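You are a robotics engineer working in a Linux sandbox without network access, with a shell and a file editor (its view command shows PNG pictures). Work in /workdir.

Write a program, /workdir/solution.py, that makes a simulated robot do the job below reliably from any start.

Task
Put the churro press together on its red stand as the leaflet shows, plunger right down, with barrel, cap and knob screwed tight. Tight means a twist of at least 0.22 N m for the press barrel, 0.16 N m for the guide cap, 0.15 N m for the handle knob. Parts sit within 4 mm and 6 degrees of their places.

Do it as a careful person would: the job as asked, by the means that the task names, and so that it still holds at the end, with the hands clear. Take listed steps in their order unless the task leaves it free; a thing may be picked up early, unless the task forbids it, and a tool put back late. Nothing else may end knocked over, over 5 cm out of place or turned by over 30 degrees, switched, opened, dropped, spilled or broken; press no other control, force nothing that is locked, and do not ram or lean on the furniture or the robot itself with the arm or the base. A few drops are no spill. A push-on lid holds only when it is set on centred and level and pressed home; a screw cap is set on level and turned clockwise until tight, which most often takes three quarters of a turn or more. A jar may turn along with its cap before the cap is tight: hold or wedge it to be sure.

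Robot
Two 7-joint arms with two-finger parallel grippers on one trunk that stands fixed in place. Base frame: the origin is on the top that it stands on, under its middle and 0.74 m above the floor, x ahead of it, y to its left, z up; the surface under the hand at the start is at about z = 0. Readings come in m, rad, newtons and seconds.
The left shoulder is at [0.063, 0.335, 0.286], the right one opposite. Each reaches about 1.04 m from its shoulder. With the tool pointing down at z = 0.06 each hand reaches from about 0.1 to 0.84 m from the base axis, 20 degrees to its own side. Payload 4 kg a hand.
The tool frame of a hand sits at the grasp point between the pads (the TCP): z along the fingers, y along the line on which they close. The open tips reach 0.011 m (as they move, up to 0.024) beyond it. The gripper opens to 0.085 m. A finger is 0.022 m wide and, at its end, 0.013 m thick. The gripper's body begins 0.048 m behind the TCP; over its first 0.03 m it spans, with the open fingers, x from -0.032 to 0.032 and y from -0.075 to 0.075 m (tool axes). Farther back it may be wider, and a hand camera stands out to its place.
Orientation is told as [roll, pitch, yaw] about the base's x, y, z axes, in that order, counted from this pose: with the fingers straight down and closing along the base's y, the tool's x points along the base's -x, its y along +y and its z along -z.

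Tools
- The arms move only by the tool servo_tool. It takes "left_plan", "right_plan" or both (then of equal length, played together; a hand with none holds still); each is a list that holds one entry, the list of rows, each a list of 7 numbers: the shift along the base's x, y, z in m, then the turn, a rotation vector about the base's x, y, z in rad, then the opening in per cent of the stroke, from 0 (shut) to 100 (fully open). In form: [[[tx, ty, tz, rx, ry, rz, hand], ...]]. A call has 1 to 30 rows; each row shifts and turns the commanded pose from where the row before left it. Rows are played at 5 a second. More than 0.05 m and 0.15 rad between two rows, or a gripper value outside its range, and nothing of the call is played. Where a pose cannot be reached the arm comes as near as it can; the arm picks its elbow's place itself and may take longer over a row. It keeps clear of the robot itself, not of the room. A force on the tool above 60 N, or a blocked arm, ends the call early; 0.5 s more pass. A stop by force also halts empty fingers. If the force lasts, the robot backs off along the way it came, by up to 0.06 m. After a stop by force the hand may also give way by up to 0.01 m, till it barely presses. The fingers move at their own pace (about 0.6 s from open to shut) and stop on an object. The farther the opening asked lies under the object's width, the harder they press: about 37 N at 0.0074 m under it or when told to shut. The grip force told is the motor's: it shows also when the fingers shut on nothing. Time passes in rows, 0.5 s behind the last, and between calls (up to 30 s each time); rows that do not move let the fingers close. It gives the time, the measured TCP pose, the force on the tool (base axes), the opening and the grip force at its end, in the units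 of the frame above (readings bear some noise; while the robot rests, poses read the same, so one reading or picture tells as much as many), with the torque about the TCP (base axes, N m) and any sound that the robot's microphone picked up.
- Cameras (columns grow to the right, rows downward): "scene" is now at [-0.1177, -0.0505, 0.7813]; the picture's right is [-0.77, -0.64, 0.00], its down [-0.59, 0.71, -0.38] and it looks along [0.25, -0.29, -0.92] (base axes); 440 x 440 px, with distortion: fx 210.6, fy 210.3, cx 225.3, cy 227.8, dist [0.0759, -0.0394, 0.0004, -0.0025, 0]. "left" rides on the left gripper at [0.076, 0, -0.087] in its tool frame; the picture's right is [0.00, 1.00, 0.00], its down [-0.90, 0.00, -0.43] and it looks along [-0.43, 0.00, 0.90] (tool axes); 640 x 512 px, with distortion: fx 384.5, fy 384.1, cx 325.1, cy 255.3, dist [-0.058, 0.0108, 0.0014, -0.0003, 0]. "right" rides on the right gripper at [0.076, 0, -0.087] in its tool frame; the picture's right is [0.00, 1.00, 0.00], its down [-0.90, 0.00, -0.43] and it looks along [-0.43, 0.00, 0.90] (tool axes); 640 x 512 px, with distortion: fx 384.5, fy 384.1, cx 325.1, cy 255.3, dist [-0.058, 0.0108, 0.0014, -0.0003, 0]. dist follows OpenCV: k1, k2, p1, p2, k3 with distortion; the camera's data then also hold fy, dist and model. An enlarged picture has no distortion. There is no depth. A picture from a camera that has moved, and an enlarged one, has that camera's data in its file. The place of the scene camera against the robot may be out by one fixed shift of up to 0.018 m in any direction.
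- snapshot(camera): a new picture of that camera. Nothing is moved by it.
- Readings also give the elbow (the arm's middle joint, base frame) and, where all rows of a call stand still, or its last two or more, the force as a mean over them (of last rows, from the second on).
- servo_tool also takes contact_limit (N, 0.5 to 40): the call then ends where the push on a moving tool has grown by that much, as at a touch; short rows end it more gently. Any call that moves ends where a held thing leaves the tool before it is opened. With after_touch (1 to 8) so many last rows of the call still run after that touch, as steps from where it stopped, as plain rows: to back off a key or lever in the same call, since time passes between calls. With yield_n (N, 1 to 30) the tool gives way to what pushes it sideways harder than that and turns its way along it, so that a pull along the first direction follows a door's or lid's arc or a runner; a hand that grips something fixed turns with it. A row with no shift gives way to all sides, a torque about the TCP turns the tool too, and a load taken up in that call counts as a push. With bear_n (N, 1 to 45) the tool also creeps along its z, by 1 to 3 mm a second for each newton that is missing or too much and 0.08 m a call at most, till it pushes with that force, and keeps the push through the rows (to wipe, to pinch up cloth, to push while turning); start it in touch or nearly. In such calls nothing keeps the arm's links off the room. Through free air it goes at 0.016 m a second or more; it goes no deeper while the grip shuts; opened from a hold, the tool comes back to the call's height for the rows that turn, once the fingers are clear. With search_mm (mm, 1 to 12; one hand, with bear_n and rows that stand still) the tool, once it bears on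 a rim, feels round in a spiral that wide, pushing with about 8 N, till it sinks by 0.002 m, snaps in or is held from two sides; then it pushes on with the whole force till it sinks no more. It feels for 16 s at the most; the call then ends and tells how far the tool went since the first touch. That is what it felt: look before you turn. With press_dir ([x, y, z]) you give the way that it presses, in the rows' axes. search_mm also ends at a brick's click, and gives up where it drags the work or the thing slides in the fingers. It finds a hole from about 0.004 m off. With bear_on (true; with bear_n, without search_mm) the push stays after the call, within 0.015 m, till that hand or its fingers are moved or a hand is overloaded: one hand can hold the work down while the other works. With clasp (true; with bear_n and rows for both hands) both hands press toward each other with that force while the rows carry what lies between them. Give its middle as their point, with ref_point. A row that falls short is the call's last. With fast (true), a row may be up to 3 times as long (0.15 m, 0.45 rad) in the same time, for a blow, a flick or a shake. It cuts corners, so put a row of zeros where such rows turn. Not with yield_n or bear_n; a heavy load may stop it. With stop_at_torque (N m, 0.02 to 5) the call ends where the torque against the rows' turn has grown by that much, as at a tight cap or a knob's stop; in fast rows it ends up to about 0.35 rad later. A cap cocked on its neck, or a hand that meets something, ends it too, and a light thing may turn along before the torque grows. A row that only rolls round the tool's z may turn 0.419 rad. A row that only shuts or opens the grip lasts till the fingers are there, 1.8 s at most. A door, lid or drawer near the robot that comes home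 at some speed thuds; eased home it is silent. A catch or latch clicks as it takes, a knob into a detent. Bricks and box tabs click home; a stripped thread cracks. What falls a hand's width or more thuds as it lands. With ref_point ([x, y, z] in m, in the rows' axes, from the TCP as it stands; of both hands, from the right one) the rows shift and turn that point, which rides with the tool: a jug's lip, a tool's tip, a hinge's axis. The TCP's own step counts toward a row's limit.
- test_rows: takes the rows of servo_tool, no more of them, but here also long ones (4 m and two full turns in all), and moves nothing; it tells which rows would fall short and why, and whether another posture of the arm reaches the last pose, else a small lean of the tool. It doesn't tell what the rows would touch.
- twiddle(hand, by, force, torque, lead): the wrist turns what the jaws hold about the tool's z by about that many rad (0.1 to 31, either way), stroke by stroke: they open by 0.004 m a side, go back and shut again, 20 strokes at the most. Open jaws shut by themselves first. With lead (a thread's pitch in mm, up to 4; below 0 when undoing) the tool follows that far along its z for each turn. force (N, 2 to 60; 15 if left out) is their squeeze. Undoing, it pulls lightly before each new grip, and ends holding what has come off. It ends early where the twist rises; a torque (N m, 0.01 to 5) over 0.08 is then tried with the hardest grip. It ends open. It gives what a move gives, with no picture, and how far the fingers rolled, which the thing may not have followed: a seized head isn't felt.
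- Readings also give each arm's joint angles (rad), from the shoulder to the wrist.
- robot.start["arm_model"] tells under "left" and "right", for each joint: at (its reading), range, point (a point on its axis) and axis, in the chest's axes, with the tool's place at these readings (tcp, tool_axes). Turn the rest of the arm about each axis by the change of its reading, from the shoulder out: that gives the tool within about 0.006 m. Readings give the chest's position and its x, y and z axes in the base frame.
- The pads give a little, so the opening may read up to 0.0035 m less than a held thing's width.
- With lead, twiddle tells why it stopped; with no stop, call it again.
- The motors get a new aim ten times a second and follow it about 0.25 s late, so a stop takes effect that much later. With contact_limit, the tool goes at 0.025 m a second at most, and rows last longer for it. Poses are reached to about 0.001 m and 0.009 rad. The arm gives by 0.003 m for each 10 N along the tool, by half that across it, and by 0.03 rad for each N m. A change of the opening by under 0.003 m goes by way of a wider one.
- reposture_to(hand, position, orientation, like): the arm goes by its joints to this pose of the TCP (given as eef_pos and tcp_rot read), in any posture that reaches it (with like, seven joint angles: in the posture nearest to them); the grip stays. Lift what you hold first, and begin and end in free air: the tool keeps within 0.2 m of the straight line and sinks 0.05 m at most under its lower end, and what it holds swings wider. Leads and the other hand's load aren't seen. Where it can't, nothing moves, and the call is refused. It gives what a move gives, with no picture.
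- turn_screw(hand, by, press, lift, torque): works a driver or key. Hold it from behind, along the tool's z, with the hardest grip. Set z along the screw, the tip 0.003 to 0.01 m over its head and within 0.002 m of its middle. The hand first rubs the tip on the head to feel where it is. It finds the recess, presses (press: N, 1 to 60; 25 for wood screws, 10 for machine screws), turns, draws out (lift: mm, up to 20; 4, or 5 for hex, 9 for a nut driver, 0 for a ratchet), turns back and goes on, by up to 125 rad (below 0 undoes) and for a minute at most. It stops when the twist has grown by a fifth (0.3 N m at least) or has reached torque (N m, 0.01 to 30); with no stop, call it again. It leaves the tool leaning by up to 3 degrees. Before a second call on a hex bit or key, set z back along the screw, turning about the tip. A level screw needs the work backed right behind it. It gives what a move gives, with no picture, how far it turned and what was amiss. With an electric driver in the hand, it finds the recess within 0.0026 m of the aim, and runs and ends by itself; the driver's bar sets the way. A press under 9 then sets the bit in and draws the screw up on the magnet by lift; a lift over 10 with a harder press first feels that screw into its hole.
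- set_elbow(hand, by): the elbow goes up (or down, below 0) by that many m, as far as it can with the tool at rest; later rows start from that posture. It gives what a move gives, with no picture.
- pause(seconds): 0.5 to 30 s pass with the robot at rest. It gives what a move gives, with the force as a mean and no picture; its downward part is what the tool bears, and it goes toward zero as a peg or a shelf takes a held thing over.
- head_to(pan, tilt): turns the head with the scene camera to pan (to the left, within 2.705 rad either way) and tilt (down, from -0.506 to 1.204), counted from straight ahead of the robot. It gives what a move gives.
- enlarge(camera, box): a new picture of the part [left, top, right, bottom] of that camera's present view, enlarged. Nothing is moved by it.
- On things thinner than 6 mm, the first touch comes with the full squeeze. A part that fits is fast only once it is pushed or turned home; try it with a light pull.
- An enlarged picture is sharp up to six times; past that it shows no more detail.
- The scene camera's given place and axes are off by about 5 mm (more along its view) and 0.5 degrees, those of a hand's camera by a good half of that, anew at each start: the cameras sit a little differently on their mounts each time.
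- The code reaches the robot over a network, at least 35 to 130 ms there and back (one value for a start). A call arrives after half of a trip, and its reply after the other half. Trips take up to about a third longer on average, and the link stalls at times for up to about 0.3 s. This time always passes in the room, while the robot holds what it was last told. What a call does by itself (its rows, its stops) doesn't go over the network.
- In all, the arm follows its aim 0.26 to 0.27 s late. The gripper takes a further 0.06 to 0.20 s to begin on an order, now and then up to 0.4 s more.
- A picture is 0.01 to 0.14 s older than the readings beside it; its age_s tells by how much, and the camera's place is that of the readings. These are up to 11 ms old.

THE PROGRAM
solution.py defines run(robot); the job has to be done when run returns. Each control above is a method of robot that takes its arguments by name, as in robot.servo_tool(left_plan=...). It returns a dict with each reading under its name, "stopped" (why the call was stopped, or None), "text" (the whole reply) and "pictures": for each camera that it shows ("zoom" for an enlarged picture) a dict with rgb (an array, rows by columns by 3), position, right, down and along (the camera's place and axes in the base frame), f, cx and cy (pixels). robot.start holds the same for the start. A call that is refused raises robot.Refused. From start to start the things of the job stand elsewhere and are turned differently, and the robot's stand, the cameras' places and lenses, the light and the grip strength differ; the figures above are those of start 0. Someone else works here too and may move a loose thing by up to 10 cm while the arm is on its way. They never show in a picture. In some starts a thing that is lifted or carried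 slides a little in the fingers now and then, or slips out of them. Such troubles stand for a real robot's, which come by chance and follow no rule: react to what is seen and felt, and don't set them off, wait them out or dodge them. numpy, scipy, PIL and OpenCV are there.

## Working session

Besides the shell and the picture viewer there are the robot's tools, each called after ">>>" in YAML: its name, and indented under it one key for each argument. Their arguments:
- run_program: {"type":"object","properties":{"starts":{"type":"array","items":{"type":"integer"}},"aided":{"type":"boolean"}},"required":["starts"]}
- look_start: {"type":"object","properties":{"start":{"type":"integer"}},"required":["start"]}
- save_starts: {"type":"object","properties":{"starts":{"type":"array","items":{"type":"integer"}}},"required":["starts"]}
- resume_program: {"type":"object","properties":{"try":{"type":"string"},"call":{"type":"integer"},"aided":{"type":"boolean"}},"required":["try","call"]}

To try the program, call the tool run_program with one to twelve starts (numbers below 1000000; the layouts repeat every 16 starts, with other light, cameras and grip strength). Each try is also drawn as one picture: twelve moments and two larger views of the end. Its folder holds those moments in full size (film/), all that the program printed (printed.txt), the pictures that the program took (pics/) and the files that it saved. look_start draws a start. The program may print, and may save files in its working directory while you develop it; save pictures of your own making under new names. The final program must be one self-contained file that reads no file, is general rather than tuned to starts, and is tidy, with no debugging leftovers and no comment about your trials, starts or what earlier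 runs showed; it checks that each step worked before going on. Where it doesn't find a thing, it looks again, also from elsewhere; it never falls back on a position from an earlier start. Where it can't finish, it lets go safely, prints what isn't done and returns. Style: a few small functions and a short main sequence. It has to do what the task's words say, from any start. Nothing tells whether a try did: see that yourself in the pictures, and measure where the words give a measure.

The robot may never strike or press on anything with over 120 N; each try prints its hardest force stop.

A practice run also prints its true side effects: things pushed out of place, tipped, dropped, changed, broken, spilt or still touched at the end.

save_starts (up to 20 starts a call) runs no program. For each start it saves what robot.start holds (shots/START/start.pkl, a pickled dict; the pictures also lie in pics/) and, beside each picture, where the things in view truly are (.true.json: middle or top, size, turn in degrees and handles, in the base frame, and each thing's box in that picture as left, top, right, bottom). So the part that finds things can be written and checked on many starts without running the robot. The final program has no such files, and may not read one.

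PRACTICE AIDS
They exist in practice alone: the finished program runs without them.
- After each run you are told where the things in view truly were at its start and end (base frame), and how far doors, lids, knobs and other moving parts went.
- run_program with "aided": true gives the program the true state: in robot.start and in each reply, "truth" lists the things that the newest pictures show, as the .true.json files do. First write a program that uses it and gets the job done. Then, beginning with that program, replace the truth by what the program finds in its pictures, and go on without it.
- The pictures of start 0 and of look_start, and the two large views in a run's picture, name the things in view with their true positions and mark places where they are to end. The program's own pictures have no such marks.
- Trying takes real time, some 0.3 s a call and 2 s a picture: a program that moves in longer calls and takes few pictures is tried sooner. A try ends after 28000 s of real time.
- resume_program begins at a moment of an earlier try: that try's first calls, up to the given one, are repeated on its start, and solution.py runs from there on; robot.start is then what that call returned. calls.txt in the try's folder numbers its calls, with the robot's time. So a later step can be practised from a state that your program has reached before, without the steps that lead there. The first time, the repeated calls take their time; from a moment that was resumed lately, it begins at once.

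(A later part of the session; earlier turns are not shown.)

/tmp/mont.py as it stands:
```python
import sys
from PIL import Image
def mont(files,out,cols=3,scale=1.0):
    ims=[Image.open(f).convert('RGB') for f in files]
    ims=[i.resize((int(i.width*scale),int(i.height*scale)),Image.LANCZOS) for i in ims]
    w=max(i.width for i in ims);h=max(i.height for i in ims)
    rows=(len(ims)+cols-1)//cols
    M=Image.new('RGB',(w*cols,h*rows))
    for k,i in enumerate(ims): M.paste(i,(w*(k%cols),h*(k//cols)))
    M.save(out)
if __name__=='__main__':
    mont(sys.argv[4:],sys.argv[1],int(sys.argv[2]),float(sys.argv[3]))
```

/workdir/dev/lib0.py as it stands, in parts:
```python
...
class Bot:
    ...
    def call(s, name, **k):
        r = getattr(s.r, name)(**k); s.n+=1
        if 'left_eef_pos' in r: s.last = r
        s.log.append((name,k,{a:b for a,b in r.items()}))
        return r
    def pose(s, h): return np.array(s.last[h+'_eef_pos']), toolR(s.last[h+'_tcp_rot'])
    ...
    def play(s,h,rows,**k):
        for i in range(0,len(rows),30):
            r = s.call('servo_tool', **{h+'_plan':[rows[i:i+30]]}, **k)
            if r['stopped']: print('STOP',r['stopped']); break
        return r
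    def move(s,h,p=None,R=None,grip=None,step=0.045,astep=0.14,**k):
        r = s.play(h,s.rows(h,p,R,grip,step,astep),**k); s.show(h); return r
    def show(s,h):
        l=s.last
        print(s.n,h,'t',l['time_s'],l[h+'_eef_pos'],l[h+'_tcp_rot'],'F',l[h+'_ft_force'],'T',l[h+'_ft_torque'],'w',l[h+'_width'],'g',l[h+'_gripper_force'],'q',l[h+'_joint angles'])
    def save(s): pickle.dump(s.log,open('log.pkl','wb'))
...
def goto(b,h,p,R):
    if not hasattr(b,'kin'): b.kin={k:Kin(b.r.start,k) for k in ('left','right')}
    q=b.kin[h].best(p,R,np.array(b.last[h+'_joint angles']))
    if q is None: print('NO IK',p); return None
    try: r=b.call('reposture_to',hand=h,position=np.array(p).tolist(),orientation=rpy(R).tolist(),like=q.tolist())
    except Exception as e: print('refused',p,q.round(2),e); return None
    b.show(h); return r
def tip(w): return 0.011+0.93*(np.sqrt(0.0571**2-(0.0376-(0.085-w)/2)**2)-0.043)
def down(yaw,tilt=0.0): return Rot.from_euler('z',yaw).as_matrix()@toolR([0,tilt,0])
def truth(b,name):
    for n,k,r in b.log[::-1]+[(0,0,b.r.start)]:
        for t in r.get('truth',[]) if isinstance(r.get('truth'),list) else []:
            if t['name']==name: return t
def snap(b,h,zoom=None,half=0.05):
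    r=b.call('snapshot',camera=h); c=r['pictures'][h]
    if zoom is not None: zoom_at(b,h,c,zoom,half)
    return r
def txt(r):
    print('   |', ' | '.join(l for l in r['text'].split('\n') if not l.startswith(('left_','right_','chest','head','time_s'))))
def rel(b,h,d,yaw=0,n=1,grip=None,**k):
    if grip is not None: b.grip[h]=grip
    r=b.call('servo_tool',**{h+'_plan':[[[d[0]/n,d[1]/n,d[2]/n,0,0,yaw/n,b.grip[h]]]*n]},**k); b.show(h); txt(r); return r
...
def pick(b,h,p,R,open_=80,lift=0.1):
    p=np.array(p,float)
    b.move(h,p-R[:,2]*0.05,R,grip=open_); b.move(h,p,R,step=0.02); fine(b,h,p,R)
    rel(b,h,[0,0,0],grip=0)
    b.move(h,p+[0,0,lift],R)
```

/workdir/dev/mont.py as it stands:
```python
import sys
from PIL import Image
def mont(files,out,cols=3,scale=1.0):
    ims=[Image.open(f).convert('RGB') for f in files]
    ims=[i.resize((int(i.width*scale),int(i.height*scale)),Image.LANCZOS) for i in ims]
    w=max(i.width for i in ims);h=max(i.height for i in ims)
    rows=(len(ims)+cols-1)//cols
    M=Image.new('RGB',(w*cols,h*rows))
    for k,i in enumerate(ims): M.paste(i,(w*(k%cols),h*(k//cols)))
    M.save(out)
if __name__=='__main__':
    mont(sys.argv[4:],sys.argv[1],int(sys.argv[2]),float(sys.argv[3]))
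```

```bash
cd /workdir; cut -c1-150 runs/010_start12/printed.txt | head -31
```

```text
1 right t 7.2 [0.1492, -0.7227, 0.2] [0.004, 0.0, 1.567] F [0.2, 0.6, 0.0] T [0.0, 0.01, 0.0] w 0.0854 g 0.0 q [-1.302, 0.339, 0.061, 1.815, -0.021, 0
2 right t 8.2 [0.1493, -0.7229, 0.1119] [-0.004, -0.002, 1.574] F [0.6, -0.4, 0.1] T [-0.03, 0.0, -0.02] w 0.0685 g 0.1 q [-1.335, 0.485, 0.026, 1.939
3 right t 9.4 [0.1479, -0.7228, 0.0628] [0.002, 0.002, 1.567] F [-0.6, 1.2, -1.0] T [-0.04, 0.0, 0.01] w 0.0685 g 0.1 q [-1.326, 0.583, 0.037, 1.986, 
4 right t 10.3 [0.1496, -0.7234, 0.0628] [-0.003, -0.002, 1.574] F [0.1, -1.0, 0.8] T [0.06, -0.02, 0.02] w 0.0685 g 0.1 q [-1.332, 0.586, 0.028, 1.98
5 right t 11.1 [0.1484, -0.7225, 0.0627] [-0.002, 0.0, 1.573] F [-0.2, -0.4, -0.7] T [0.02, 0.01, 0.0] w 0.0685 g 0.0 q [-1.332, 0.585, 0.031, 1.986, 
6 right t 12.8 [0.1486, -0.7227, 0.0628] [-0.002, 0.0, 1.565] F [-0.1, 0.3, 0.5] T [-0.01, 0.01, -0.01] w 0.0441 g 41.0 q [-1.33, 0.583, 0.033, 1.986,
   | right joints allow a turn about the tool's z of: [3.84, -4.363]
7 right t 14.0 [0.1495, -0.723, 0.1717] [0.005, 0.002, 1.574] F [0.2, 0.1, -2.1] T [0.01, 0.02, 0.04] w 0.0441 g 40.3 q [-1.3, 0.38, 0.061, 1.862, -0.
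8 right t 15.5 [0.1566, -0.5505, 0.1705] [-0.002, 0.0, 1.573] F [1.4, 0.0, -1.8] T [0.0, 0.0, -0.02] w 0.0441 g 40.9 q [-1.14, 0.051, 0.026, 2.323, -0
9 right t 17.1 [0.1566, -0.551, 0.1705] [-0.002, 0.0, 1.573] F [0.2, -0.8, -1.9] T [0.04, 0.01, -0.02] w 0.0441 g 41.2 q [-1.14, 0.052, 0.026, 2.321, 
10 right t 17.9 [0.1586, -0.5496, 0.16] [-0.002, 0.002, 1.564] F [-0.2, 0.3, -0.5] T [-0.03, 0.01, 0.01] w 0.0441 g 40.5 q [-1.133, 0.077, 0.024, 2.34
11 right t 18.7 [0.158, -0.5504, 0.1599] [0.004, -0.005, 1.573] F [0.3, 0.1, -2.0] T [0.0, 0.0, 0.0] w 0.0441 g 40.9 q [-1.134, 0.084, 0.026, 2.335, -
12 right t 19.5 [0.1578, -0.5502, 0.1604] [-0.002, 0.002, 1.573] F [0.3, 0.3, -1.8] T [0.0, 0.03, 0.0] w 0.0441 g 40.8 q [-1.136, 0.075, 0.026, 2.342,
13 right t 20.3 [0.1587, -0.5497, 0.1599] [-0.002, 0.002, 1.564] F [-0.8, 0.1, -2.4] T [0.0, 0.02, 0.02] w 0.0441 g 40.3 q [-1.133, 0.077, 0.026, 2.34
14 right t 22.8 [0.1575, -0.5486, 0.1197] [-0.004, 0.0, 1.564] F [0.6, 0.1, 0.5] T [0.01, -0.04, 0.02] w 0.0441 g 40.9 q [-1.183, 0.188, -0.026, 2.417
   | right joints allow a turn about the tool's z of: [4.538, -5.236] | stopped in row 5 (right hand): the force on the tool changed by as much as was
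15 right t 23.8 [0.1574, -0.5497, 0.1198] [-0.004, 0.0, 1.564] F [0.6, -0.2, 0.2] T [-0.03, -0.02, 0.0] w 0.0686 g 0.1 q [-1.185, 0.188, -0.026, 2.414
   | right joints allow a turn about the tool's z of: [4.538, -5.236]
16 right t 25.0 [0.1574, -0.5478, 0.2413] [0.002, 0.003, 1.571] F [-0.8, -0.1, 0.3] T [-0.03, 0.01, 0.01] w 0.0686 g 0.0 q [-1.162, -0.086, -0.01, 2.1
17 right t 27.2 [0.0272, -0.6526, 0.2377] [0.002, 0.002, 1.571] F [-0.6, 0.8, 0.4] T [0.0, 0.03, -0.01] w 0.0853 g 0.1 q [-1.405, 0.117, 0.302, 1.977,
18 right t 28.9 [0.0252, -0.6544, 0.1503] [0.002, -0.002, 1.571] F [0.6, -0.3, 0.0] T [-0.02, -0.02, 0.04] w 0.0853 g 0.1 q [-1.473, 0.274, 0.255, 2.1
19 right t 30.1 [0.0269, -0.6533, 0.1006] [0.002, -0.004, 1.571] F [-0.1, 0.1, 1.1] T [-0.01, -0.01, 0.01] w 0.0853 g 0.2 q [-1.496, 0.386, 0.229, 2.1
20 right t 30.9 [0.0254, -0.6528, 0.1004] [-0.003, 0.004, 1.571] F [0.3, -0.2, -0.3] T [-0.02, 0.0, 0.0] w 0.0853 g 0.0 q [-1.511, 0.382, 0.223, 2.206
21 right t 31.7 [0.0272, -0.6525, 0.1006] [0.002, -0.002, 1.562] F [-0.2, -0.2, -0.9] T [-0.01, -0.03, 0.02] w 0.0853 g 0.0 q [-1.494, 0.384, 0.232, 2
22 right t 33.4 [0.0268, -0.6532, 0.1003] [0.0, -0.002, 1.569] F [0.0, 0.2, 3.3] T [0.06, -0.03, 0.01] w 0.053 g 40.2 q [-1.497, 0.386, 0.23, 2.201, -
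   | right joints allow a turn about the tool's z of: [4.538, -4.189]
23 right t 34.6 [0.0262, -0.6538, 0.2298] [0.002, -0.002, 1.569] F [-0.2, -0.2, -0.8] T [0.02, -0.01, 0.0] w 0.053 g 40.1 q [-1.414, 0.133, 0.297, 1.9
24 right t 36.2 [0.1578, -0.5502, 0.2309] [-0.005, 0.004, 1.567] F [-0.7, 0.2, -1.5] T [-0.02, 0.02, -0.01] w 0.053 g 40.0 q [-1.105, -0.068, 0.056, 2
25 right t 37.0 [0.1576, -0.5505, 0.2191] [0.0, -0.002, 1.576] F [-0.5, 0.2, -1.6] T [-0.02, 0.02, 0.04] w 0.053 g 39.8 q [-1.101, -0.044, 0.056, 2.21
26 right t 37.8 [0.1586, -0.5495, 0.22] [0.0, -0.003, 1.567] F [0.0, -0.1, -1.6] T [0.01, 0.01, -0.03] w 0.053 g 41.0 q [-1.1, -0.045, 0.054, 2.213, 0
27 right t 38.5 [0.1586, -0.5497, 0.2202] [0.0, -0.001, 1.567] F [0.6, 1.6, -1.4] T [0.0, -0.01, 0.01] w 0.053 g 39.6 q [-1.1, -0.045, 0.054, 2.213, 0
```

```bash
cd /workdir; cat >> dev/lib0.py <<'EOF'
def fine(b,h,p,R,n=3,tol=0.0005):
    for i in range(n):
        p0,Ra=b.pose(h); e=np.array(p)-p0
        if np.linalg.norm(e)<tol: break
        b.play(h,[[*(0.6*e),0,0,0,b.grip[h]]]); b.show(h)
EOF
cat > /tmp/body.py <<'EOF'
def run(robot):
    b=Bot(robot); h='right'; b.grip[h]=80
    ring=np.array([0.158,-0.55])
    r=b.call('pause',seconds=0.5); b.show(h)
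    b.move(h,[*ring,0.28])
    pl=[0.008,-0.508]; R=down(np.radians(78))
    b.move(h,[*pl,0.28],R,grip=50)
    b.move(h,[*pl,0.20],R)
    snap(b,h,[*pl,0.15],0.02)
    pick(b,h,[*pl,0.14+tip(0.009)],R,50,0.225)
    snap(b,h,b.pose(h)[0],0.03)
    R=down(1.571)
    b.move(h,[*ring,0.39],R)
    fine(b,h,[*ring,0.38],R,n=1);fine(b,h,[*ring,0.38],R)
    snap(b,h,[*ring,0.21],0.05)
    for i in range(13):
        r=rel(b,h,[0,0,-0.01],n=1,contact_limit=10)
        if r['stopped']: break
    snap(b,h); print(truth(b,'plunger'))
    for i in range(3):
        rel(b,h,[0,0,0],yaw=-0.15,n=2,stop_at_torque=0.2)
    snap(b,h); print(truth(b,'plunger'))
    rel(b,h,[0,0,0],yaw=0.45,n=4,stop_at_torque=0.2)
    rel(b,h,[0,0,0],grip=50)
    b.move(h,[*ring,0.32],R)
    snap(b,h,[*ring,0.25],0.03); print(truth(b,'plunger'))
    print(truth(b,'handle knob'))
    b.save()
EOF
cat dev/kin.py dev/lib0.py /tmp/body.py > solution.py
```

```text
(no output)
```

>>> resume_program:
  try: "010_start12"
  call: 38
  aided: true

```text
start 12: the program ran to its end; ended at 169 s after 44 calls; force stops 0; side effects: none; picture: runs/011_start12/film.png
truly, at the start (base frame, m): star nozzle middle [0.149, -0.723, 0.025], turned 166.0 degrees; plunger middle [0.008, -0.508, 0.083], turned 168.0 degrees; cross handle middle [0.331, -0.574, 0.01], turned -103.0 degrees; press barrel middle [0.026, -0.653, 0.058], turned -148.0 degrees; guide cap middle [0.266, -0.357, 0.015], turned 43.0 degrees; nozzle rest middle [0.248, -0.69, 0.017], turned 90.0 degrees; hibiscus mould middle [0.238, -0.027, 0.053], turned 90.0 degrees; pineapple mould middle [0.238, -0.079, 0.053], turned 90.0 degrees; mamey mould middle [0.238, -0.131, 0.053], turned 90.0 degrees; lime mould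 middle [0.238, -0.183, 0.053], turned 90.0 degrees; lime mould middle [0.158, -0.027, 0.053], turned 90.0 degrees; mamey mould middle [0.158, -0.079, 0.053], turned 90.0 degrees
truly, at the end (base frame, m): plunger middle [0.158, -0.551, 0.189], turned 180.0 degrees; cross handle middle [0.331, -0.574, 0.01], turned -103.0 degrees; press barrel middle [0.158, -0.55, 0.147], turned 16.0 degrees; guide cap middle [0.266, -0.357, 0.015], turned 43.0 degrees; handle knob middle [0.185, -0.414, 0.015], turned 152.0 degrees; nozzle rest middle [0.248, -0.69, 0.017], turned 90.0 degrees; hibiscus mould middle [0.238, -0.027, 0.053], turned 90.0 degrees; pineapple mould middle [0.238, -0.079, 0.053], turned 90.0 degrees; mamey mould middle [0.238, -0.131, 0.053], turned 90.0 degrees; lime mould middle [0.238, -0.183, 0.053], turned 90.0 degrees; leaflet middle [-0.2, -0.527, 0.133], turned 98.0 degrees; lime mould middle [0.158, -0.027, 0.053], turned 90.0 degrees; mamey mould middle [0.158, -0.079, 0.053], turned 90.0 degrees; pineapple mould middle [0.158, -0.183, 0.053], turned 90.0 degrees
6 g 41.2 q [-0.773, -0.134, 0.332, 2.096, 0.051, 1.171, -0.49]
   | right joints allow a turn about the tool's z of: [2.618, -5.061]
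34 right t 162.2 [0.1587, -0.5504, 0.2704] [0.002, 0.002, 1.569] F [-0.2, 0.7, 0.8] T [-0.03, 0.03, 0.03] w 0.0086 g 41.1 q [-0.773, -0.131, 0.335, 2.098, 0.049, 1.166, -0.487]
   | right joints allow a turn about the tool's z of: [2.618, -5.061] | stopped in row 1 (right hand): the force on the tool changed by as much as was asked; the commanded pose now lies on the row's line, as far along as the tool got
{'name': 'plunger', 'centre': [0.158, -0.55, 0.189], 'size': [0.047, 0.047, 0.165], 'yaw': 180.0, 'tilt': 0, 'foot_top_z': [0.106, 0.271]}
36 right t 163.3 [0.1589, -0.5502, 0.2703] [0.0, 0.003, 1.42] F [1.1, 0.6, 0.2] T [-0.02, 0.0, 0.01] w 0.0086 g 40.8 q [-0.787, -0.131, 0.321, 2.1, 0.045, 1.164, -0.634]
   | right joints allow a turn about the tool's z of: [2.443, -5.236]
37 right t 164.3 [0.1587, -0.5502, 0.2703] [0.0, 0.005, 1.274] F [-0.6, 0.5, 0.3] T [-0.02, -0.01, 0.0] w 0.0086 g 40.7 q [-0.803, -0.131, 0.307, 2.101, 0.045, 1.162, -0.78]
   | right joints allow a turn about the tool's z of: [2.269, -5.411]
38 right t 165.3 [0.1589, -0.5501, 0.2703] [-0.002, 0.005, 1.119] F [0.4, -0.6, 0.0] T [-0.03, 0.0, 0.03] w 0.0086 g 40.7 q [-0.817, -0.131, 0.291, 2.101, 0.045, 1.162, -0.934]
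   | right joints allow a turn about the tool's z of: [2.094, -5.585]
{'name': 'plunger', 'centre': [0.159, -0.55, 0.189], 'size': [0.047, 0.047, 0.165], 'yaw': 154.0, 'tilt': 0, 'foot_top_z': [0.106, 0.271]}
40 right t 166.8 [0.1584, -0.5505, 0.2703] [0.002, 0.007, 1.571] F [-0.7, -0.2, 0.4] T [0.01, 0.03, -0.01] w 0.0086 g 41.1 q [-0.763, -0.136, 0.34, 2.103, 0.054, 1.162, -0.492]
   | right joints allow a turn about the tool's z of: [2.618, -5.061]
41 right t 167.9 [0.1585, -0.5505, 0.2702] [0.002, 0.007, 1.571] F [0.2, 0.0, 0.9] T [0.02, 0.04, -0.02] w 0.0426 g 0.0 q [-0.764, -0.136, 0.339, 2.103, 0.054, 1.161, -0.492]
   | right joints allow a turn about the tool's z of: [2.618, -5.061]
42 right t 168.9 [0.1577, -0.5491, 0.319] [-0.005, 0.002, 1.571] F [0.5, -0.1, 0.0] T [-0.03, 0.04, -0.03] w 0.0426 g 0.0 q [-0.757, -0.18, 0.33, 1.974, 0.056, 1.335, -0.501]
{'name': 'plunger', 'centre': [0.158, -0.551, 0.189], 'size': [0.047, 0.047, 0.165], 'yaw': 180.0, 'tilt': 0, 'foot_top_z': [0.106, 0.271]}
{'name': 'handle knob', 'centre': [0.185, -0.414, 0.015], 'size': [0.03, 0.03, 0.029], 'yaw': 152.0, 'tilt': 0, 'foot_top_z': [0.0, 0.029]}
```

```bash
cd /workdir; d=$(ls -d runs/* | tail -1); grep -v '^   | right joints allow[^|]*$' $d/printed.txt | sed 's/ q \[.*//' | cut -c1-200; python3 /tmp/mont.py /tmp/m.png 4 0.65 $(ls $d/pics/*.png)
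```

```text
1 right t 132.2 [0.1579, -0.5499, 0.1897] [0.002, -0.003, 1.276] F [-0.1, -0.4, 0.4] T [0.01, 0.01, 0.0] w 0.0676 g 0.1
2 right t 133.4 [0.1582, -0.5492, 0.281] [-0.002, -0.001, 1.275] F [-0.5, -0.2, 0.2] T [-0.01, 0.05, -0.01] w 0.0676 g 0.0
3 right t 134.9 [0.0087, -0.5081, 0.2785] [0.004, -0.003, 1.355] F [1.0, -0.2, -0.1] T [0.01, 0.01, 0.0] w 0.0425 g 0.0
4 right t 135.9 [0.007, -0.5084, 0.1991] [0.0, -0.002, 1.365] F [-0.4, -0.1, 0.7] T [0.01, 0.01, -0.02] w 0.0425 g 0.1
7 right t 136.9 [0.0075, -0.509, 0.2143] [-0.002, 0.005, 1.363] F [0.5, -0.1, 0.2] T [0.05, 0.02, 0.01] w 0.0425 g 0.0
8 right t 138.1 [0.0097, -0.5081, 0.1644] [0.002, -0.002, 1.365] F [-1.0, 0.5, -0.2] T [0.06, 0.05, 0.05] w 0.0425 g 0.0
9 right t 138.8 [0.0078, -0.5079, 0.1646] [0.0, 0.0, 1.365] F [-0.7, 0.1, 0.2] T [-0.03, -0.02, 0.0] w 0.0425 g 0.1
10 right t 139.6 [0.0079, -0.5079, 0.1646] [0.0, 0.0, 1.365] F [-0.6, 0.3, -0.9] T [-0.01, 0.0, -0.02] w 0.0425 g 0.1
11 right t 140.4 [0.0079, -0.5079, 0.1646] [0.0, 0.0, 1.365] F [-0.5, 0.1, -0.1] T [0.01, -0.03, -0.01] w 0.0425 g 0.0
12 right t 142.1 [0.0079, -0.5079, 0.1645] [0.0, 0.0, 1.365] F [0.4, 0.1, -0.5] T [0.01, 0.01, -0.03] w 0.0086 g 40.7
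13 right t 143.8 [0.0064, -0.5081, 0.386] [0.002, -0.005, 1.356] F [0.7, -0.9, -1.8] T [0.02, -0.01, 0.02] w 0.0086 g 40.4
16 right t 146.1 [0.1578, -0.5505, 0.3922] [0.002, 0.002, 1.569] F [0.3, 0.0, -0.9] T [-0.02, -0.05, -0.01] w 0.0086 g 40.8
17 right t 147.7 [0.159, -0.5501, 0.3846] [0.002, 0.0, 1.569] F [0.6, -0.3, -1.1] T [-0.03, -0.01, -0.01] w 0.0086 g 41.0
18 right t 148.5 [0.1585, -0.5492, 0.3819] [0.002, 0.002, 1.569] F [-0.1, -0.8, -1.0] T [0.0, 0.01, -0.01] w 0.0086 g 40.9
19 right t 149.3 [0.1591, -0.5501, 0.3804] [0.002, 0.0, 1.569] F [-0.2, 0.2, -1.2] T [0.0, -0.03, 0.01] w 0.0086 g 40.8
20 right t 150.1 [0.1576, -0.55, 0.3807] [0.002, 0.002, 1.569] F [-0.5, 1.0, -1.7] T [0.01, -0.02, -0.01] w 0.0086 g 40.9
23 right t 151.2 [0.1577, -0.5497, 0.3705] [0.002, 0.0, 1.571] F [0.8, -0.4, -1.1] T [-0.02, -0.03, 0.0] w 0.0086 g 41.1
24 right t 152.2 [0.1581, -0.5498, 0.3613] [0.002, 0.0, 1.569] F [0.2, 1.3, -1.1] T [0.03, 0.0, -0.03] w 0.0086 g 41.3
25 right t 153.2 [0.1581, -0.5498, 0.3514] [0.002, 0.0, 1.569] F [0.0, 0.4, -1.8] T [-0.01, -0.02, 0.01] w 0.0086 g 40.7
26 right t 154.2 [0.1576, -0.5495, 0.3413] [0.002, 0.002, 1.569] F [1.0, 0.0, -1.9] T [0.02, -0.01, -0.01] w 0.0086 g 40.3
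27 right t 155.2 [0.1579, -0.5496, 0.331] [0.002, 0.0, 1.569] F [0.8, 0.0, -2.4] T [0.0, 0.01, 0.0] w 0.0086 g 40.6
28 right t 156.1 [0.1577, -0.5506, 0.3213] [0.002, 0.0, 1.569] F [0.1, 0.3, -2.3] T [-0.01, 0.0, 0.03] w 0.0086 g 40.9
29 right t 157.2 [0.1578, -0.5507, 0.3113] [0.002, 0.0, 1.569] F [-0.3, 0.1, -0.9] T [0.0, -0.02, 0.0] w 0.0086 g 40.8
30 right t 158.2 [0.1587, -0.5515, 0.3012] [0.003, -0.002, 1.569] F [0.1, 0.2, -2.1] T [0.01, 0.02, 0.0] w 0.0086 g 40.5
31 right t 159.2 [0.1582, -0.5507, 0.2915] [0.002, 0.002, 1.569] F [-0.4, -0.8, -0.6] T [0.05, 0.01, 0.04] w 0.0086 g 40.4
32 right t 160.1 [0.1585, -0.551, 0.2816] [0.002, 0.0, 1.569] F [-0.2, 0.5, -2.1] T [-0.01, 0.0, 0.0] w 0.0086 g 40.7
33 right t 161.1 [0.1581, -0.5494, 0.272] [0.002, 0.002, 1.569] F [0.5, -0.1, -1.9] T [-0.07, 0.0, 0.02] w 0.0086 g 41.2
34 right t 162.2 [0.1587, -0.5504, 0.2704] [0.002, 0.002, 1.569] F [-0.2, 0.7, 0.8] T [-0.03, 0.03, 0.03] w 0.0086 g 41.1
   | right joints allow a turn about the tool's z of: [2.618, -5.061] | stopped in row 1 (right hand): the force on the tool changed by as much as was asked; the commanded pose now lies on the row's l
{'name': 'plunger', 'centre': [0.158, -0.55, 0.189], 'size': [0.047, 0.047, 0.165], 'yaw': 180.0, 'tilt': 0, 'foot_top_z': [0.106, 0.271]}
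36 right t 163.3 [0.1589, -0.5502, 0.2703] [0.0, 0.003, 1.42] F [1.1, 0.6, 0.2] T [-0.02, 0.0, 0.01] w 0.0086 g 40.8
37 right t 164.3 [0.1587, -0.5502, 0.2703] [0.0, 0.005, 1.274] F [-0.6, 0.5, 0.3] T [-0.02, -0.01, 0.0] w 0.0086 g 40.7
38 right t 165.3 [0.1589, -0.5501, 0.2703] [-0.002, 0.005, 1.119] F [0.4, -0.6, 0.0] T [-0.03, 0.0, 0.03] w 0.0086 g 40.7
{'name': 'plunger', 'centre': [0.159, -0.55, 0.189], 'size': [0.047, 0.047, 0.165], 'yaw': 154.0, 'tilt': 0, 'foot_top_z': [0.106, 0.271]}
40 right t 166.8 [0.1584, -0.5505, 0.2703] [0.002, 0.007, 1.571] F [-0.7, -0.2, 0.4] T [0.01, 0.03, -0.01] w 0.0086 g 41.1
41 right t 167.9 [0.1585, -0.5505, 0.2702] [0.002, 0.007, 1.571] F [0.2, 0.0, 0.9] T [0.02, 0.04, -0.02] w 0.0426 g 0.0
42 right t 168.9 [0.1577, -0.5491, 0.319] [-0.005, 0.002, 1.571] F [0.5, -0.1, 0.0] T [-0.03, 0.04, -0.03] w 0.0426 g 0.0
{'name': 'plunger', 'centre': [0.158, -0.551, 0.189], 'size': [0.047, 0.047, 0.165], 'yaw': 180.0, 'tilt': 0, 'foot_top_z': [0.106, 0.271]}
{'name': 'handle knob', 'centre': [0.185, -0.414, 0.015], 'size': [0.03, 0.03, 0.029], 'yaw': 152.0, 'tilt': 0, 'foot_top_z': [0.0, 0.029]}
```

View /tmp/m.png

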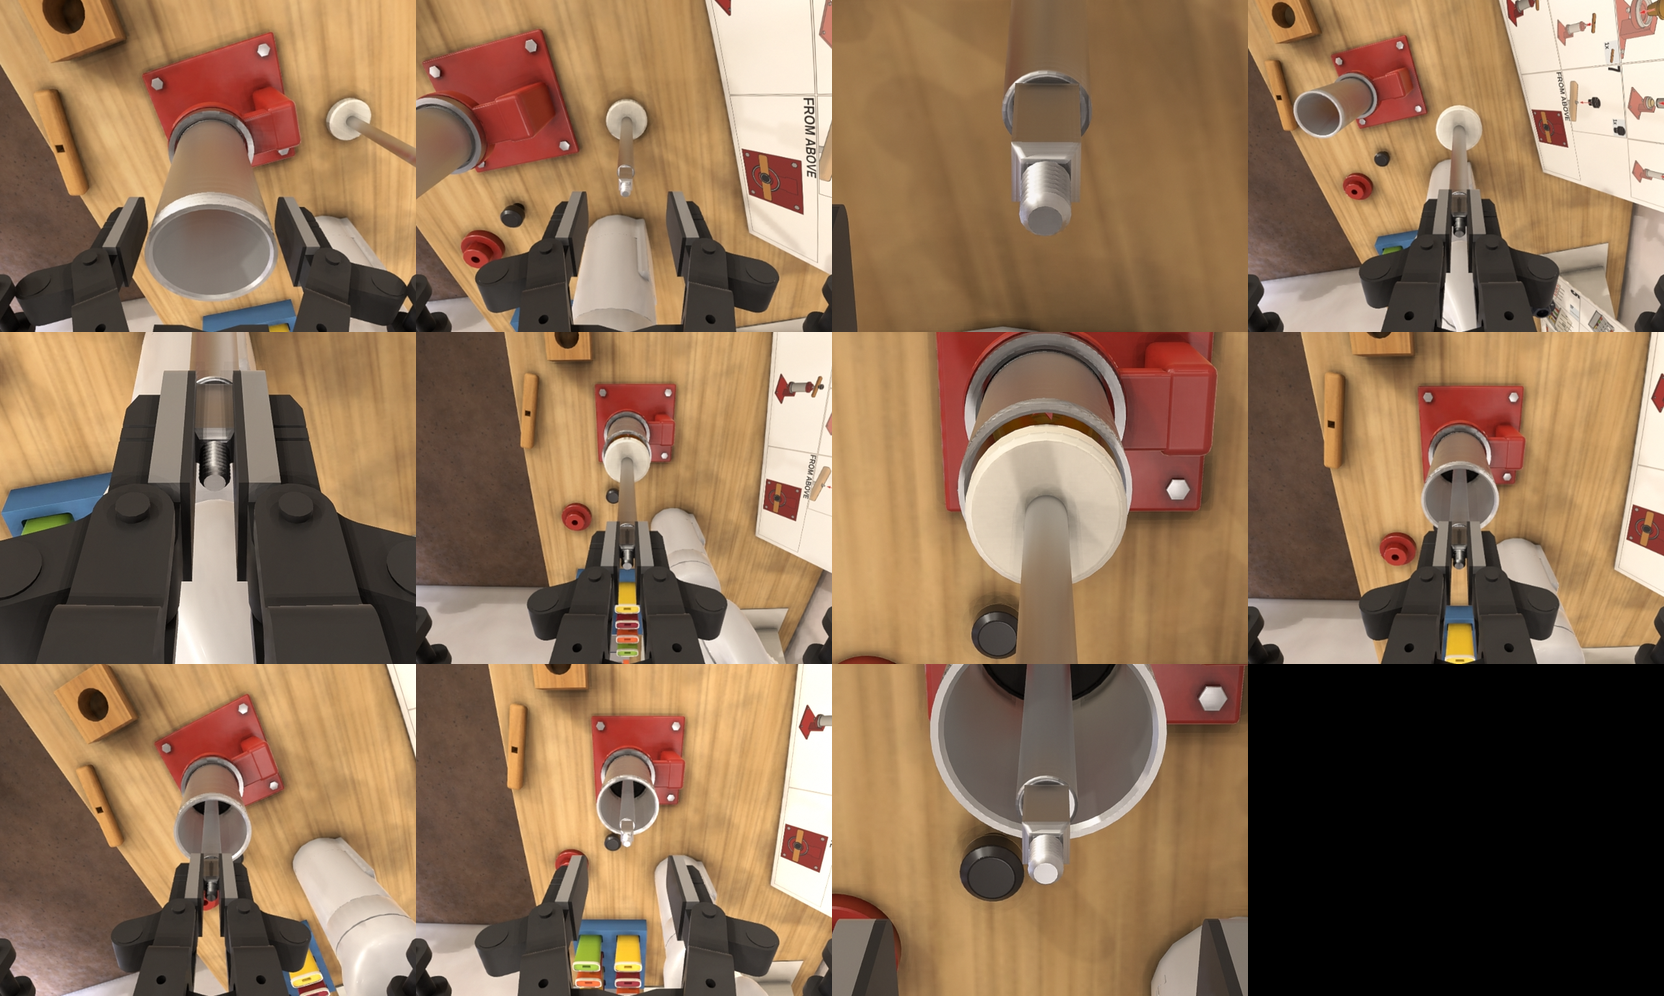

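```bash
cd /workdir; tail -1 runs/011_start12/calls.txt; cat > /tmp/body.py <<'EOF'
def fetch(b,h,xy,z,tilt,to,op):
    a=np.arctan2(xy[1]+0.33,xy[0]-0.06)
    R=down(a+np.pi,-tilt)
    goto(b,h,[xy[0]+0.05*np.cos(a),xy[1]+0.05*np.sin(a),0.15],R)
    pick(b,h,[*xy,z],R,op,0.03)
    b.move(h,[*to,z+0.03],R); b.move(h,[*to,z+0.005],R)
    rel(b,h,[0,0,-0.01],n=2,contact_limit=3); rel(b,h,[0,0,0],grip=op)
    b.move(h,[*to,z+0.08],R)
def run(robot):
    b=Bot(robot); h='right'; b.grip[h]=80
    ring=np.array([0.158,-0.55])
    r=b.call('pause',seconds=0.5); b.show(h)
    b.move(h,[*ring,0.34]); b.move(h,[0.3,-0.45,0.34])
    fetch(b,h,[0.266,-0.357],0.038,0.2,[0.31,-0.36],80)
    fetch(b,h,[0.185,-0.414],0.034,0.38,[0.29,-0.45],60)
    R=down(np.pi)
    b.move(h,[0.31,-0.36,0.1],R); snap(b,h)
    cap=truth(b,'guide cap')['centre'][:2]; print(cap,truth(b,'handle knob'))
    pick(b,h,[*cap,0.0145+tip(0.038)],R,80,0.29)
    snap(b,h,b.pose(h)[0],0.04)
    R=down(1.571)
    b.move(h,[*ring,0.325],R); fine(b,h,[*ring,0.32],R,n=4)
    for i in range(12):
        r=rel(b,h,[0,0,-0.01],n=1,contact_limit=5)
        if r['stopped']: break
    snap(b,h); print(truth(b,'guide cap'))
    for i in range(2):
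        r=b.call('twiddle',hand=h,by=14,force=25,torque=0.26,lead=2); b.show(h); txt(r)
        snap(b,h); print(truth(b,'guide cap'),truth(b,'plunger'))
        if 'rose' in r['text']: break
    b.grip[h]=80
    b.move(h,[*ring,0.32],R)
    snap(b,h,[*ring,0.25],0.03); print(truth(b,'plunger'))
    b.save()
EOF
cat dev/kin.py dev/lib0.py /tmp/body.py > solution.py
cat > dev/last.sh <<'EOF'
#!/bin/bash
cd /workdir; d=$(ls -d runs/* | tail -1); echo $d; grep -v '^   | right joints allow[^|]*$' $d/printed.txt | sed 's/ q \[.*//; s/right joints allow[^|]*|//; s/the force on the tool changed by.*/CONTACT/' | cut -c1-${1:-260}; python3 dev/mont.py /tmp/m.png 4 0.65 $(ls $d/pics/*.png | tail -16); tail -1 $d/calls.txt; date
EOF
chmod +x dev/last.sh
```

```text
82 169.1 s enlarge
```

>>> resume_program:
  try: "011_start12"
  call: 82
  aided: true

```text
start 12: the program ran to its end; ended at 319 s after 59 calls; force stops 0; side effects: none; picture: runs/012_start12/film.png
truly, at the start (base frame, m): star nozzle middle [0.149, -0.723, 0.025], turned 166.0 degrees; plunger middle [0.008, -0.508, 0.083], turned 168.0 degrees; cross handle middle [0.331, -0.574, 0.01], turned -103.0 degrees; press barrel middle [0.026, -0.653, 0.058], turned -148.0 degrees; guide cap middle [0.266, -0.357, 0.015], turned 43.0 degrees; nozzle rest middle [0.248, -0.69, 0.017], turned 90.0 degrees; hibiscus mould middle [0.238, -0.027, 0.053], turned 90.0 degrees; pineapple mould middle [0.238, -0.079, 0.053], turned 90.0 degrees; mamey mould middle [0.238, -0.131, 0.053], turned 90.0 degrees; lime mould middle [0.238, -0.183, 0.053], turned 90.0 degrees; lime mould middle [0.158, -0.027, 0.053], turned 90.0 degrees; mamey mould middle [0.158, -0.079, 0.053], turned 90.0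 degrees
truly, at the end (base frame, m): plunger middle [0.158, -0.551, 0.189], turned -180.0 degrees; cross handle middle [0.331, -0.574, 0.01], turned -103.0 degrees; press barrel middle [0.158, -0.55, 0.147], turned 16.0 degrees; guide cap middle [0.158, -0.55, 0.212], turned 136.0 degrees; handle knob middle [0.287, -0.45, 0.015], turned 153.0 degrees; nozzle rest middle [0.248, -0.69, 0.017], turned 90.0 degrees; hibiscus mould middle [0.238, -0.027, 0.053], turned 90.0 degrees; pineapple mould middle [0.238, -0.079, 0.053], turned 90.0 degrees; mamey mould middle [0.238, -0.131, 0.053], turned 90.0 degrees; lime mould middle [0.238, -0.183, 0.053], turned 90.0 degrees; leaflet middle [-0.2, -0.527, 0.133], turned 98.0 degrees; lime mould middle [0.158, -0.027, 0.053], turned 90.0 degrees; mamey mould middle [0.158, -0.079, 0.053], turned 90.0 degrees
.122, -0.464]
   | right joints allow a turn about the tool's z of: [2.618, -5.061]
49 right t 226.2 [0.1573, -0.5499, 0.2492] [-0.005, 0.004, 1.571] F [0.1, 0.1, -1.7] T [-0.01, -0.03, 0.04] w 0.037 g 40.5 q [-0.815, -0.108, 0.314, 2.155, 0.035, 1.084, -0.459]
   | right joints allow a turn about the tool's z of: [2.618, -5.236]
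50 right t 227.2 [0.1577, -0.5499, 0.2393] [-0.003, 0.004, 1.572] F [1.0, 2.3, -1.8] T [-0.06, 0.04, 0.01] w 0.037 g 40.5 q [-0.813, -0.093, 0.318, 2.18, 0.031, 1.045, -0.456]
   | right joints allow a turn about the tool's z of: [2.618, -3.491]
51 right t 228.2 [0.1577, -0.5499, 0.2393] [-0.003, 0.004, 1.572] F [0.4, 0.5, -0.1] T [0.01, 0.06, 0.0] w 0.037 g 40.3 q [-0.813, -0.094, 0.318, 2.18, 0.033, 1.045, -0.456]
   | right joints allow a turn about the tool's z of: [2.618, -3.491] | stopped in row 1 (right hand): the force on the tool changed by as much as was asked; the commanded pose now lies on the row's line, as far along as the tool got
{'name': 'guide cap', 'centre': [0.158, -0.55, 0.217], 'size': [0.063, 0.063, 0.029], 'yaw': -47.0, 'tilt': 0, 'foot_top_z': [0.202, 0.231]}
53 right t 291.3 [0.1577, -0.5501, 0.2348] [-0.003, 0.009, 0.131] F [-0.4, -0.5, 0.1] T [-0.03, -0.02, 0.05] w 0.0553 g 0.0 q [-0.775, -0.086, 0.344, 2.189, 0.044, 1.031, -1.915]
   | fingers rolled: 13.998 | strokes: 6
{'name': 'guide cap', 'centre': [0.158, -0.55, 0.212], 'size': [0.063, 0.063, 0.029], 'yaw': -128.0, 'tilt': 0, 'foot_top_z': [0.198, 0.227]} {'name': 'plunger', 'centre': [0.158, -0.551, 0.189], 'size': [0.047, 0.047, 0.165], 'yaw': -180.0, 'tilt': 0, 'foot_top_z': [0.106, 0.271]}
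55 right t 317.0 [0.1579, -0.55, 0.2338] [0.005, -0.003, 2.632] F [0.8, 0.9, -0.3] T [-0.03, 0.02, 0.0] w 0.0553 g 0.1 q [-0.548, -0.098, 0.555, 2.196, 0.068, 1.03, 0.557]
   | fingers rolled: 1.361 | strokes: 3 | stopped: the twist at the wrist rose to the torque asked for
{'name': 'guide cap', 'centre': [0.158, -0.55, 0.212], 'size': [0.063, 0.063, 0.029], 'yaw': 136.0, 'tilt': 0, 'foot_top_z': [0.197, 0.226]} {'name': 'plunger', 'centre': [0.158, -0.551, 0.189], 'size': [0.047, 0.047, 0.165], 'yaw': -180.0, 'tilt': 0, 'foot_top_z': [0.106, 0.271]}
57 right t 319.3 [0.157, -0.5493, 0.3207] [-0.002, 0.002, 1.567] F [0.1, 0.3, -0.3] T [-0.03, 0.0, 0.01] w 0.068 g 0.2 q [-0.67, -0.188, 0.396, 1.97, 0.073, 1.344, -0.531]
{'name': 'plunger', 'centre': [0.158, -0.551, 0.189], 'size': [0.047, 0.047, 0.165], 'yaw': -180.0, 'tilt': 0, 'foot_top_z': [0.106, 0.271]}
```

```bash
/workdir/dev/last.sh | tail -n +20
```

```text
18 right t 193.9 [0.1845, -0.4128, 0.0354] [0.0, -0.373, 2.547] F [-0.7, 0.0, 0.6] T [0.01, -0.04, 0.05] w 0.0514 g 0.1
19 right t 194.7 [0.1845, -0.4144, 0.0344] [-0.001, -0.373, 2.547] F [0.1, 0.0, 0.4] T [-0.02, 0.05, -0.02] w 0.0514 g 0.1
20 right t 195.4 [0.1852, -0.4135, 0.0334] [0.0, -0.373, 2.549] F [-0.5, 0.4, 0.2] T [0.01, 0.01, 0.02] w 0.0514 g 0.1
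21 right t 196.2 [0.1852, -0.4136, 0.0335] [-0.001, -0.373, 2.549] F [-0.7, 0.3, 0.6] T [0.01, 0.02, 0.0] w 0.0514 g 0.1
22 right t 197.4 [0.1851, -0.414, 0.0336] [0.0, -0.373, 2.549] F [0.8, -0.5, 0.1] T [-0.01, -0.02, 0.01] w 0.0295 g 40.8
23 right t 198.2 [0.1853, -0.4141, 0.0633] [-0.004, -0.38, 2.548] F [0.1, 0.2, 0.1] T [0.0, -0.02, -0.03] w 0.0295 g 40.9
24 right t 199.6 [0.2914, -0.4501, 0.065] [-0.002, -0.382, 2.55] F [-0.2, -0.6, -0.8] T [-0.03, 0.03, 0.04] w 0.0295 g 40.9
25 right t 200.4 [0.2893, -0.4502, 0.0396] [0.0, -0.382, 2.548] F [0.4, -0.5, -0.6] T [-0.01, 0.0, -0.01] w 0.0295 g 41.0
26 right t 201.6 [0.2887, -0.4504, 0.0336] [0.002, -0.381, 2.55] F [0.3, -0.4, 0.0] T [0.01, 0.01, 0.02] w 0.0295 g 41.8
   |  stopped in row 2 (right hand): CONTACT
27 right t 202.8 [0.2887, -0.4504, 0.0336] [0.002, -0.381, 2.55] F [0.6, 0.3, -0.2] T [0.0, 0.03, -0.03] w 0.0509 g 0.0
28 right t 203.8 [0.2898, -0.4496, 0.1131] [0.001, -0.377, 2.548] F [0.3, 0.2, -0.2] T [0.02, 0.02, 0.02] w 0.0509 g 0.0
29 right t 205.6 [0.3107, -0.3597, 0.1001] [0.002, -0.007, -3.136] F [-0.3, -0.1, 0.3] T [-0.02, -0.01, -0.01] w 0.0509 g 0.1
[0.311, -0.359] {'name': 'handle knob', 'centre': [0.287, -0.45, 0.015], 'size': [0.03, 0.03, 0.029], 'yaw': 153.0, 'tilt': 0, 'foot_top_z': [0.0, 0.029]}
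31 right t 206.9 [0.3106, -0.3598, 0.087] [0.0, 0.004, 3.138] F [1.1, -0.1, 0.8] T [-0.02, 0.03, -0.03] w 0.068 g 0.0
32 right t 208.1 [0.3107, -0.36, 0.0365] [-0.002, 0.0, 3.14] F [0.9, 1.0, 0.1] T [-0.03, 0.0, 0.01] w 0.068 g 0.0
33 right t 208.9 [0.3113, -0.3591, 0.0368] [-0.001, 0.002, 3.14] F [-0.3, 0.5, 0.7] T [0.02, 0.05, -0.01] w 0.068 g 0.0
34 right t 210.6 [0.3108, -0.3588, 0.0371] [-0.001, 0.002, 3.138] F [0.1, -0.1, -0.4] T [-0.04, 0.02, -0.03] w 0.037 g 40.6
35 right t 212.6 [0.3087, -0.3582, 0.3289] [0.002, -0.002, -3.136] F [0.8, 0.3, -1.0] T [0.02, 0.01, -0.02] w 0.037 g 40.4
38 right t 215.9 [0.1586, -0.5506, 0.3237] [-0.005, 0.005, 1.571] F [-0.1, -0.2, -0.7] T [-0.01, 0.0, 0.04] w 0.037 g 40.6
39 right t 216.7 [0.1588, -0.5504, 0.3223] [-0.005, 0.004, 1.572] F [-1.0, -0.2, -1.4] T [0.02, -0.01, 0.01] w 0.037 g 40.3
40 right t 217.5 [0.1593, -0.5496, 0.3207] [-0.003, 0.004, 1.572] F [-1.1, 0.3, -0.5] T [0.0, 0.0, 0.0] w 0.037 g 40.2
41 right t 218.3 [0.158, -0.5495, 0.3203] [-0.005, 0.004, 1.571] F [-0.8, 0.2, -0.3] T [0.0, -0.02, -0.01] w 0.037 g 40.3
42 right t 219.1 [0.1572, -0.5502, 0.3201] [-0.005, 0.004, 1.571] F [-0.1, 0.0, -0.2] T [0.01, 0.01, -0.05] w 0.037 g 40.5
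43 right t 220.1 [0.1575, -0.5501, 0.3097] [-0.003, 0.004, 1.571] F [0.4, 0.4, -0.8] T [0.01, 0.01, -0.02] w 0.037 g 39.9
44 right t 221.0 [0.1576, -0.5506, 0.2995] [-0.003, 0.004, 1.571] F [0.4, -0.2, -1.1] T [-0.02, 0.0, 0.01] w 0.037 g 40.8
45 right t 222.0 [0.157, -0.5501, 0.2903] [-0.003, 0.004, 1.571] F [0.0, -0.2, -0.3] T [0.04, 0.04, -0.03] w 0.037 g 40.2
46 right t 223.0 [0.1575, -0.5509, 0.2799] [-0.003, 0.004, 1.571] F [0.4, 0.3, -1.1] T [0.04, -0.03, 0.0] w 0.037 g 40.0
47 right t 224.1 [0.1577, -0.5507, 0.2698] [-0.003, 0.004, 1.571] F [0.5, -0.2, -0.7] T [0.02, 0.0, 0.01] w 0.037 g 40.0
48 right t 225.1 [0.1583, -0.5513, 0.2595] [-0.003, 0.004, 1.571] F [-1.0, 0.0, -0.4] T [0.01, -0.02, -0.01] w 0.037 g 40.8
49 right t 226.2 [0.1573, -0.5499, 0.2492] [-0.005, 0.004, 1.571] F [0.1, 0.1, -1.7] T [-0.01, -0.03, 0.04] w 0.037 g 40.5
50 right t 227.2 [0.1577, -0.5499, 0.2393] [-0.003, 0.004, 1.572] F [1.0, 2.3, -1.8] T [-0.06, 0.04, 0.01] w 0.037 g 40.5
51 right t 228.2 [0.1577, -0.5499, 0.2393] [-0.003, 0.004, 1.572] F [0.4, 0.5, -0.1] T [0.01, 0.06, 0.0] w 0.037 g 40.3
   |  stopped in row 1 (right hand): CONTACT
{'name': 'guide cap', 'centre': [0.158, -0.55, 0.217], 'size': [0.063, 0.063, 0.029], 'yaw': -47.0, 'tilt': 0, 'foot_top_z': [0.202, 0.231]}
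53 right t 291.3 [0.1577, -0.5501, 0.2348] [-0.003, 0.009, 0.131] F [-0.4, -0.5, 0.1] T [-0.03, -0.02, 0.05] w 0.0553 g 0.0
   | fingers rolled: 13.998 | strokes: 6
{'name': 'guide cap', 'centre': [0.158, -0.55, 0.212], 'size': [0.063, 0.063, 0.029], 'yaw': -128.0, 'tilt': 0, 'foot_top_z': [0.198, 0.227]} {'name': 'plunger', 'centre': [0.158, -0.551, 0.189], 'size': [0.047, 0.047, 0.165], 'yaw': -180.0, 'tilt': 0, 'foot_t
55 right t 317.0 [0.1579, -0.55, 0.2338] [0.005, -0.003, 2.632] F [0.8, 0.9, -0.3] T [-0.03, 0.02, 0.0] w 0.0553 g 0.1
   | fingers rolled: 1.361 | strokes: 3 | stopped: the twist at the wrist rose to the torque asked for
{'name': 'guide cap', 'centre': [0.158, -0.55, 0.212], 'size': [0.063, 0.063, 0.029], 'yaw': 136.0, 'tilt': 0, 'foot_top_z': [0.197, 0.226]} {'name': 'plunger', 'centre': [0.158, -0.551, 0.189], 'size': [0.047, 0.047, 0.165], 'yaw': -180.0, 'tilt': 0, 'foot_to
57 right t 319.3 [0.157, -0.5493, 0.3207] [-0.002, 0.002, 1.567] F [0.1, 0.3, -0.3] T [-0.03, 0.0, 0.01] w 0.068 g 0.2
{'name': 'plunger', 'centre': [0.158, -0.551, 0.189], 'size': [0.047, 0.047, 0.165], 'yaw': -180.0, 'tilt': 0, 'foot_top_z': [0.106, 0.271]}
141 319.4 s enlarge
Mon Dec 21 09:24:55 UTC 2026
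```

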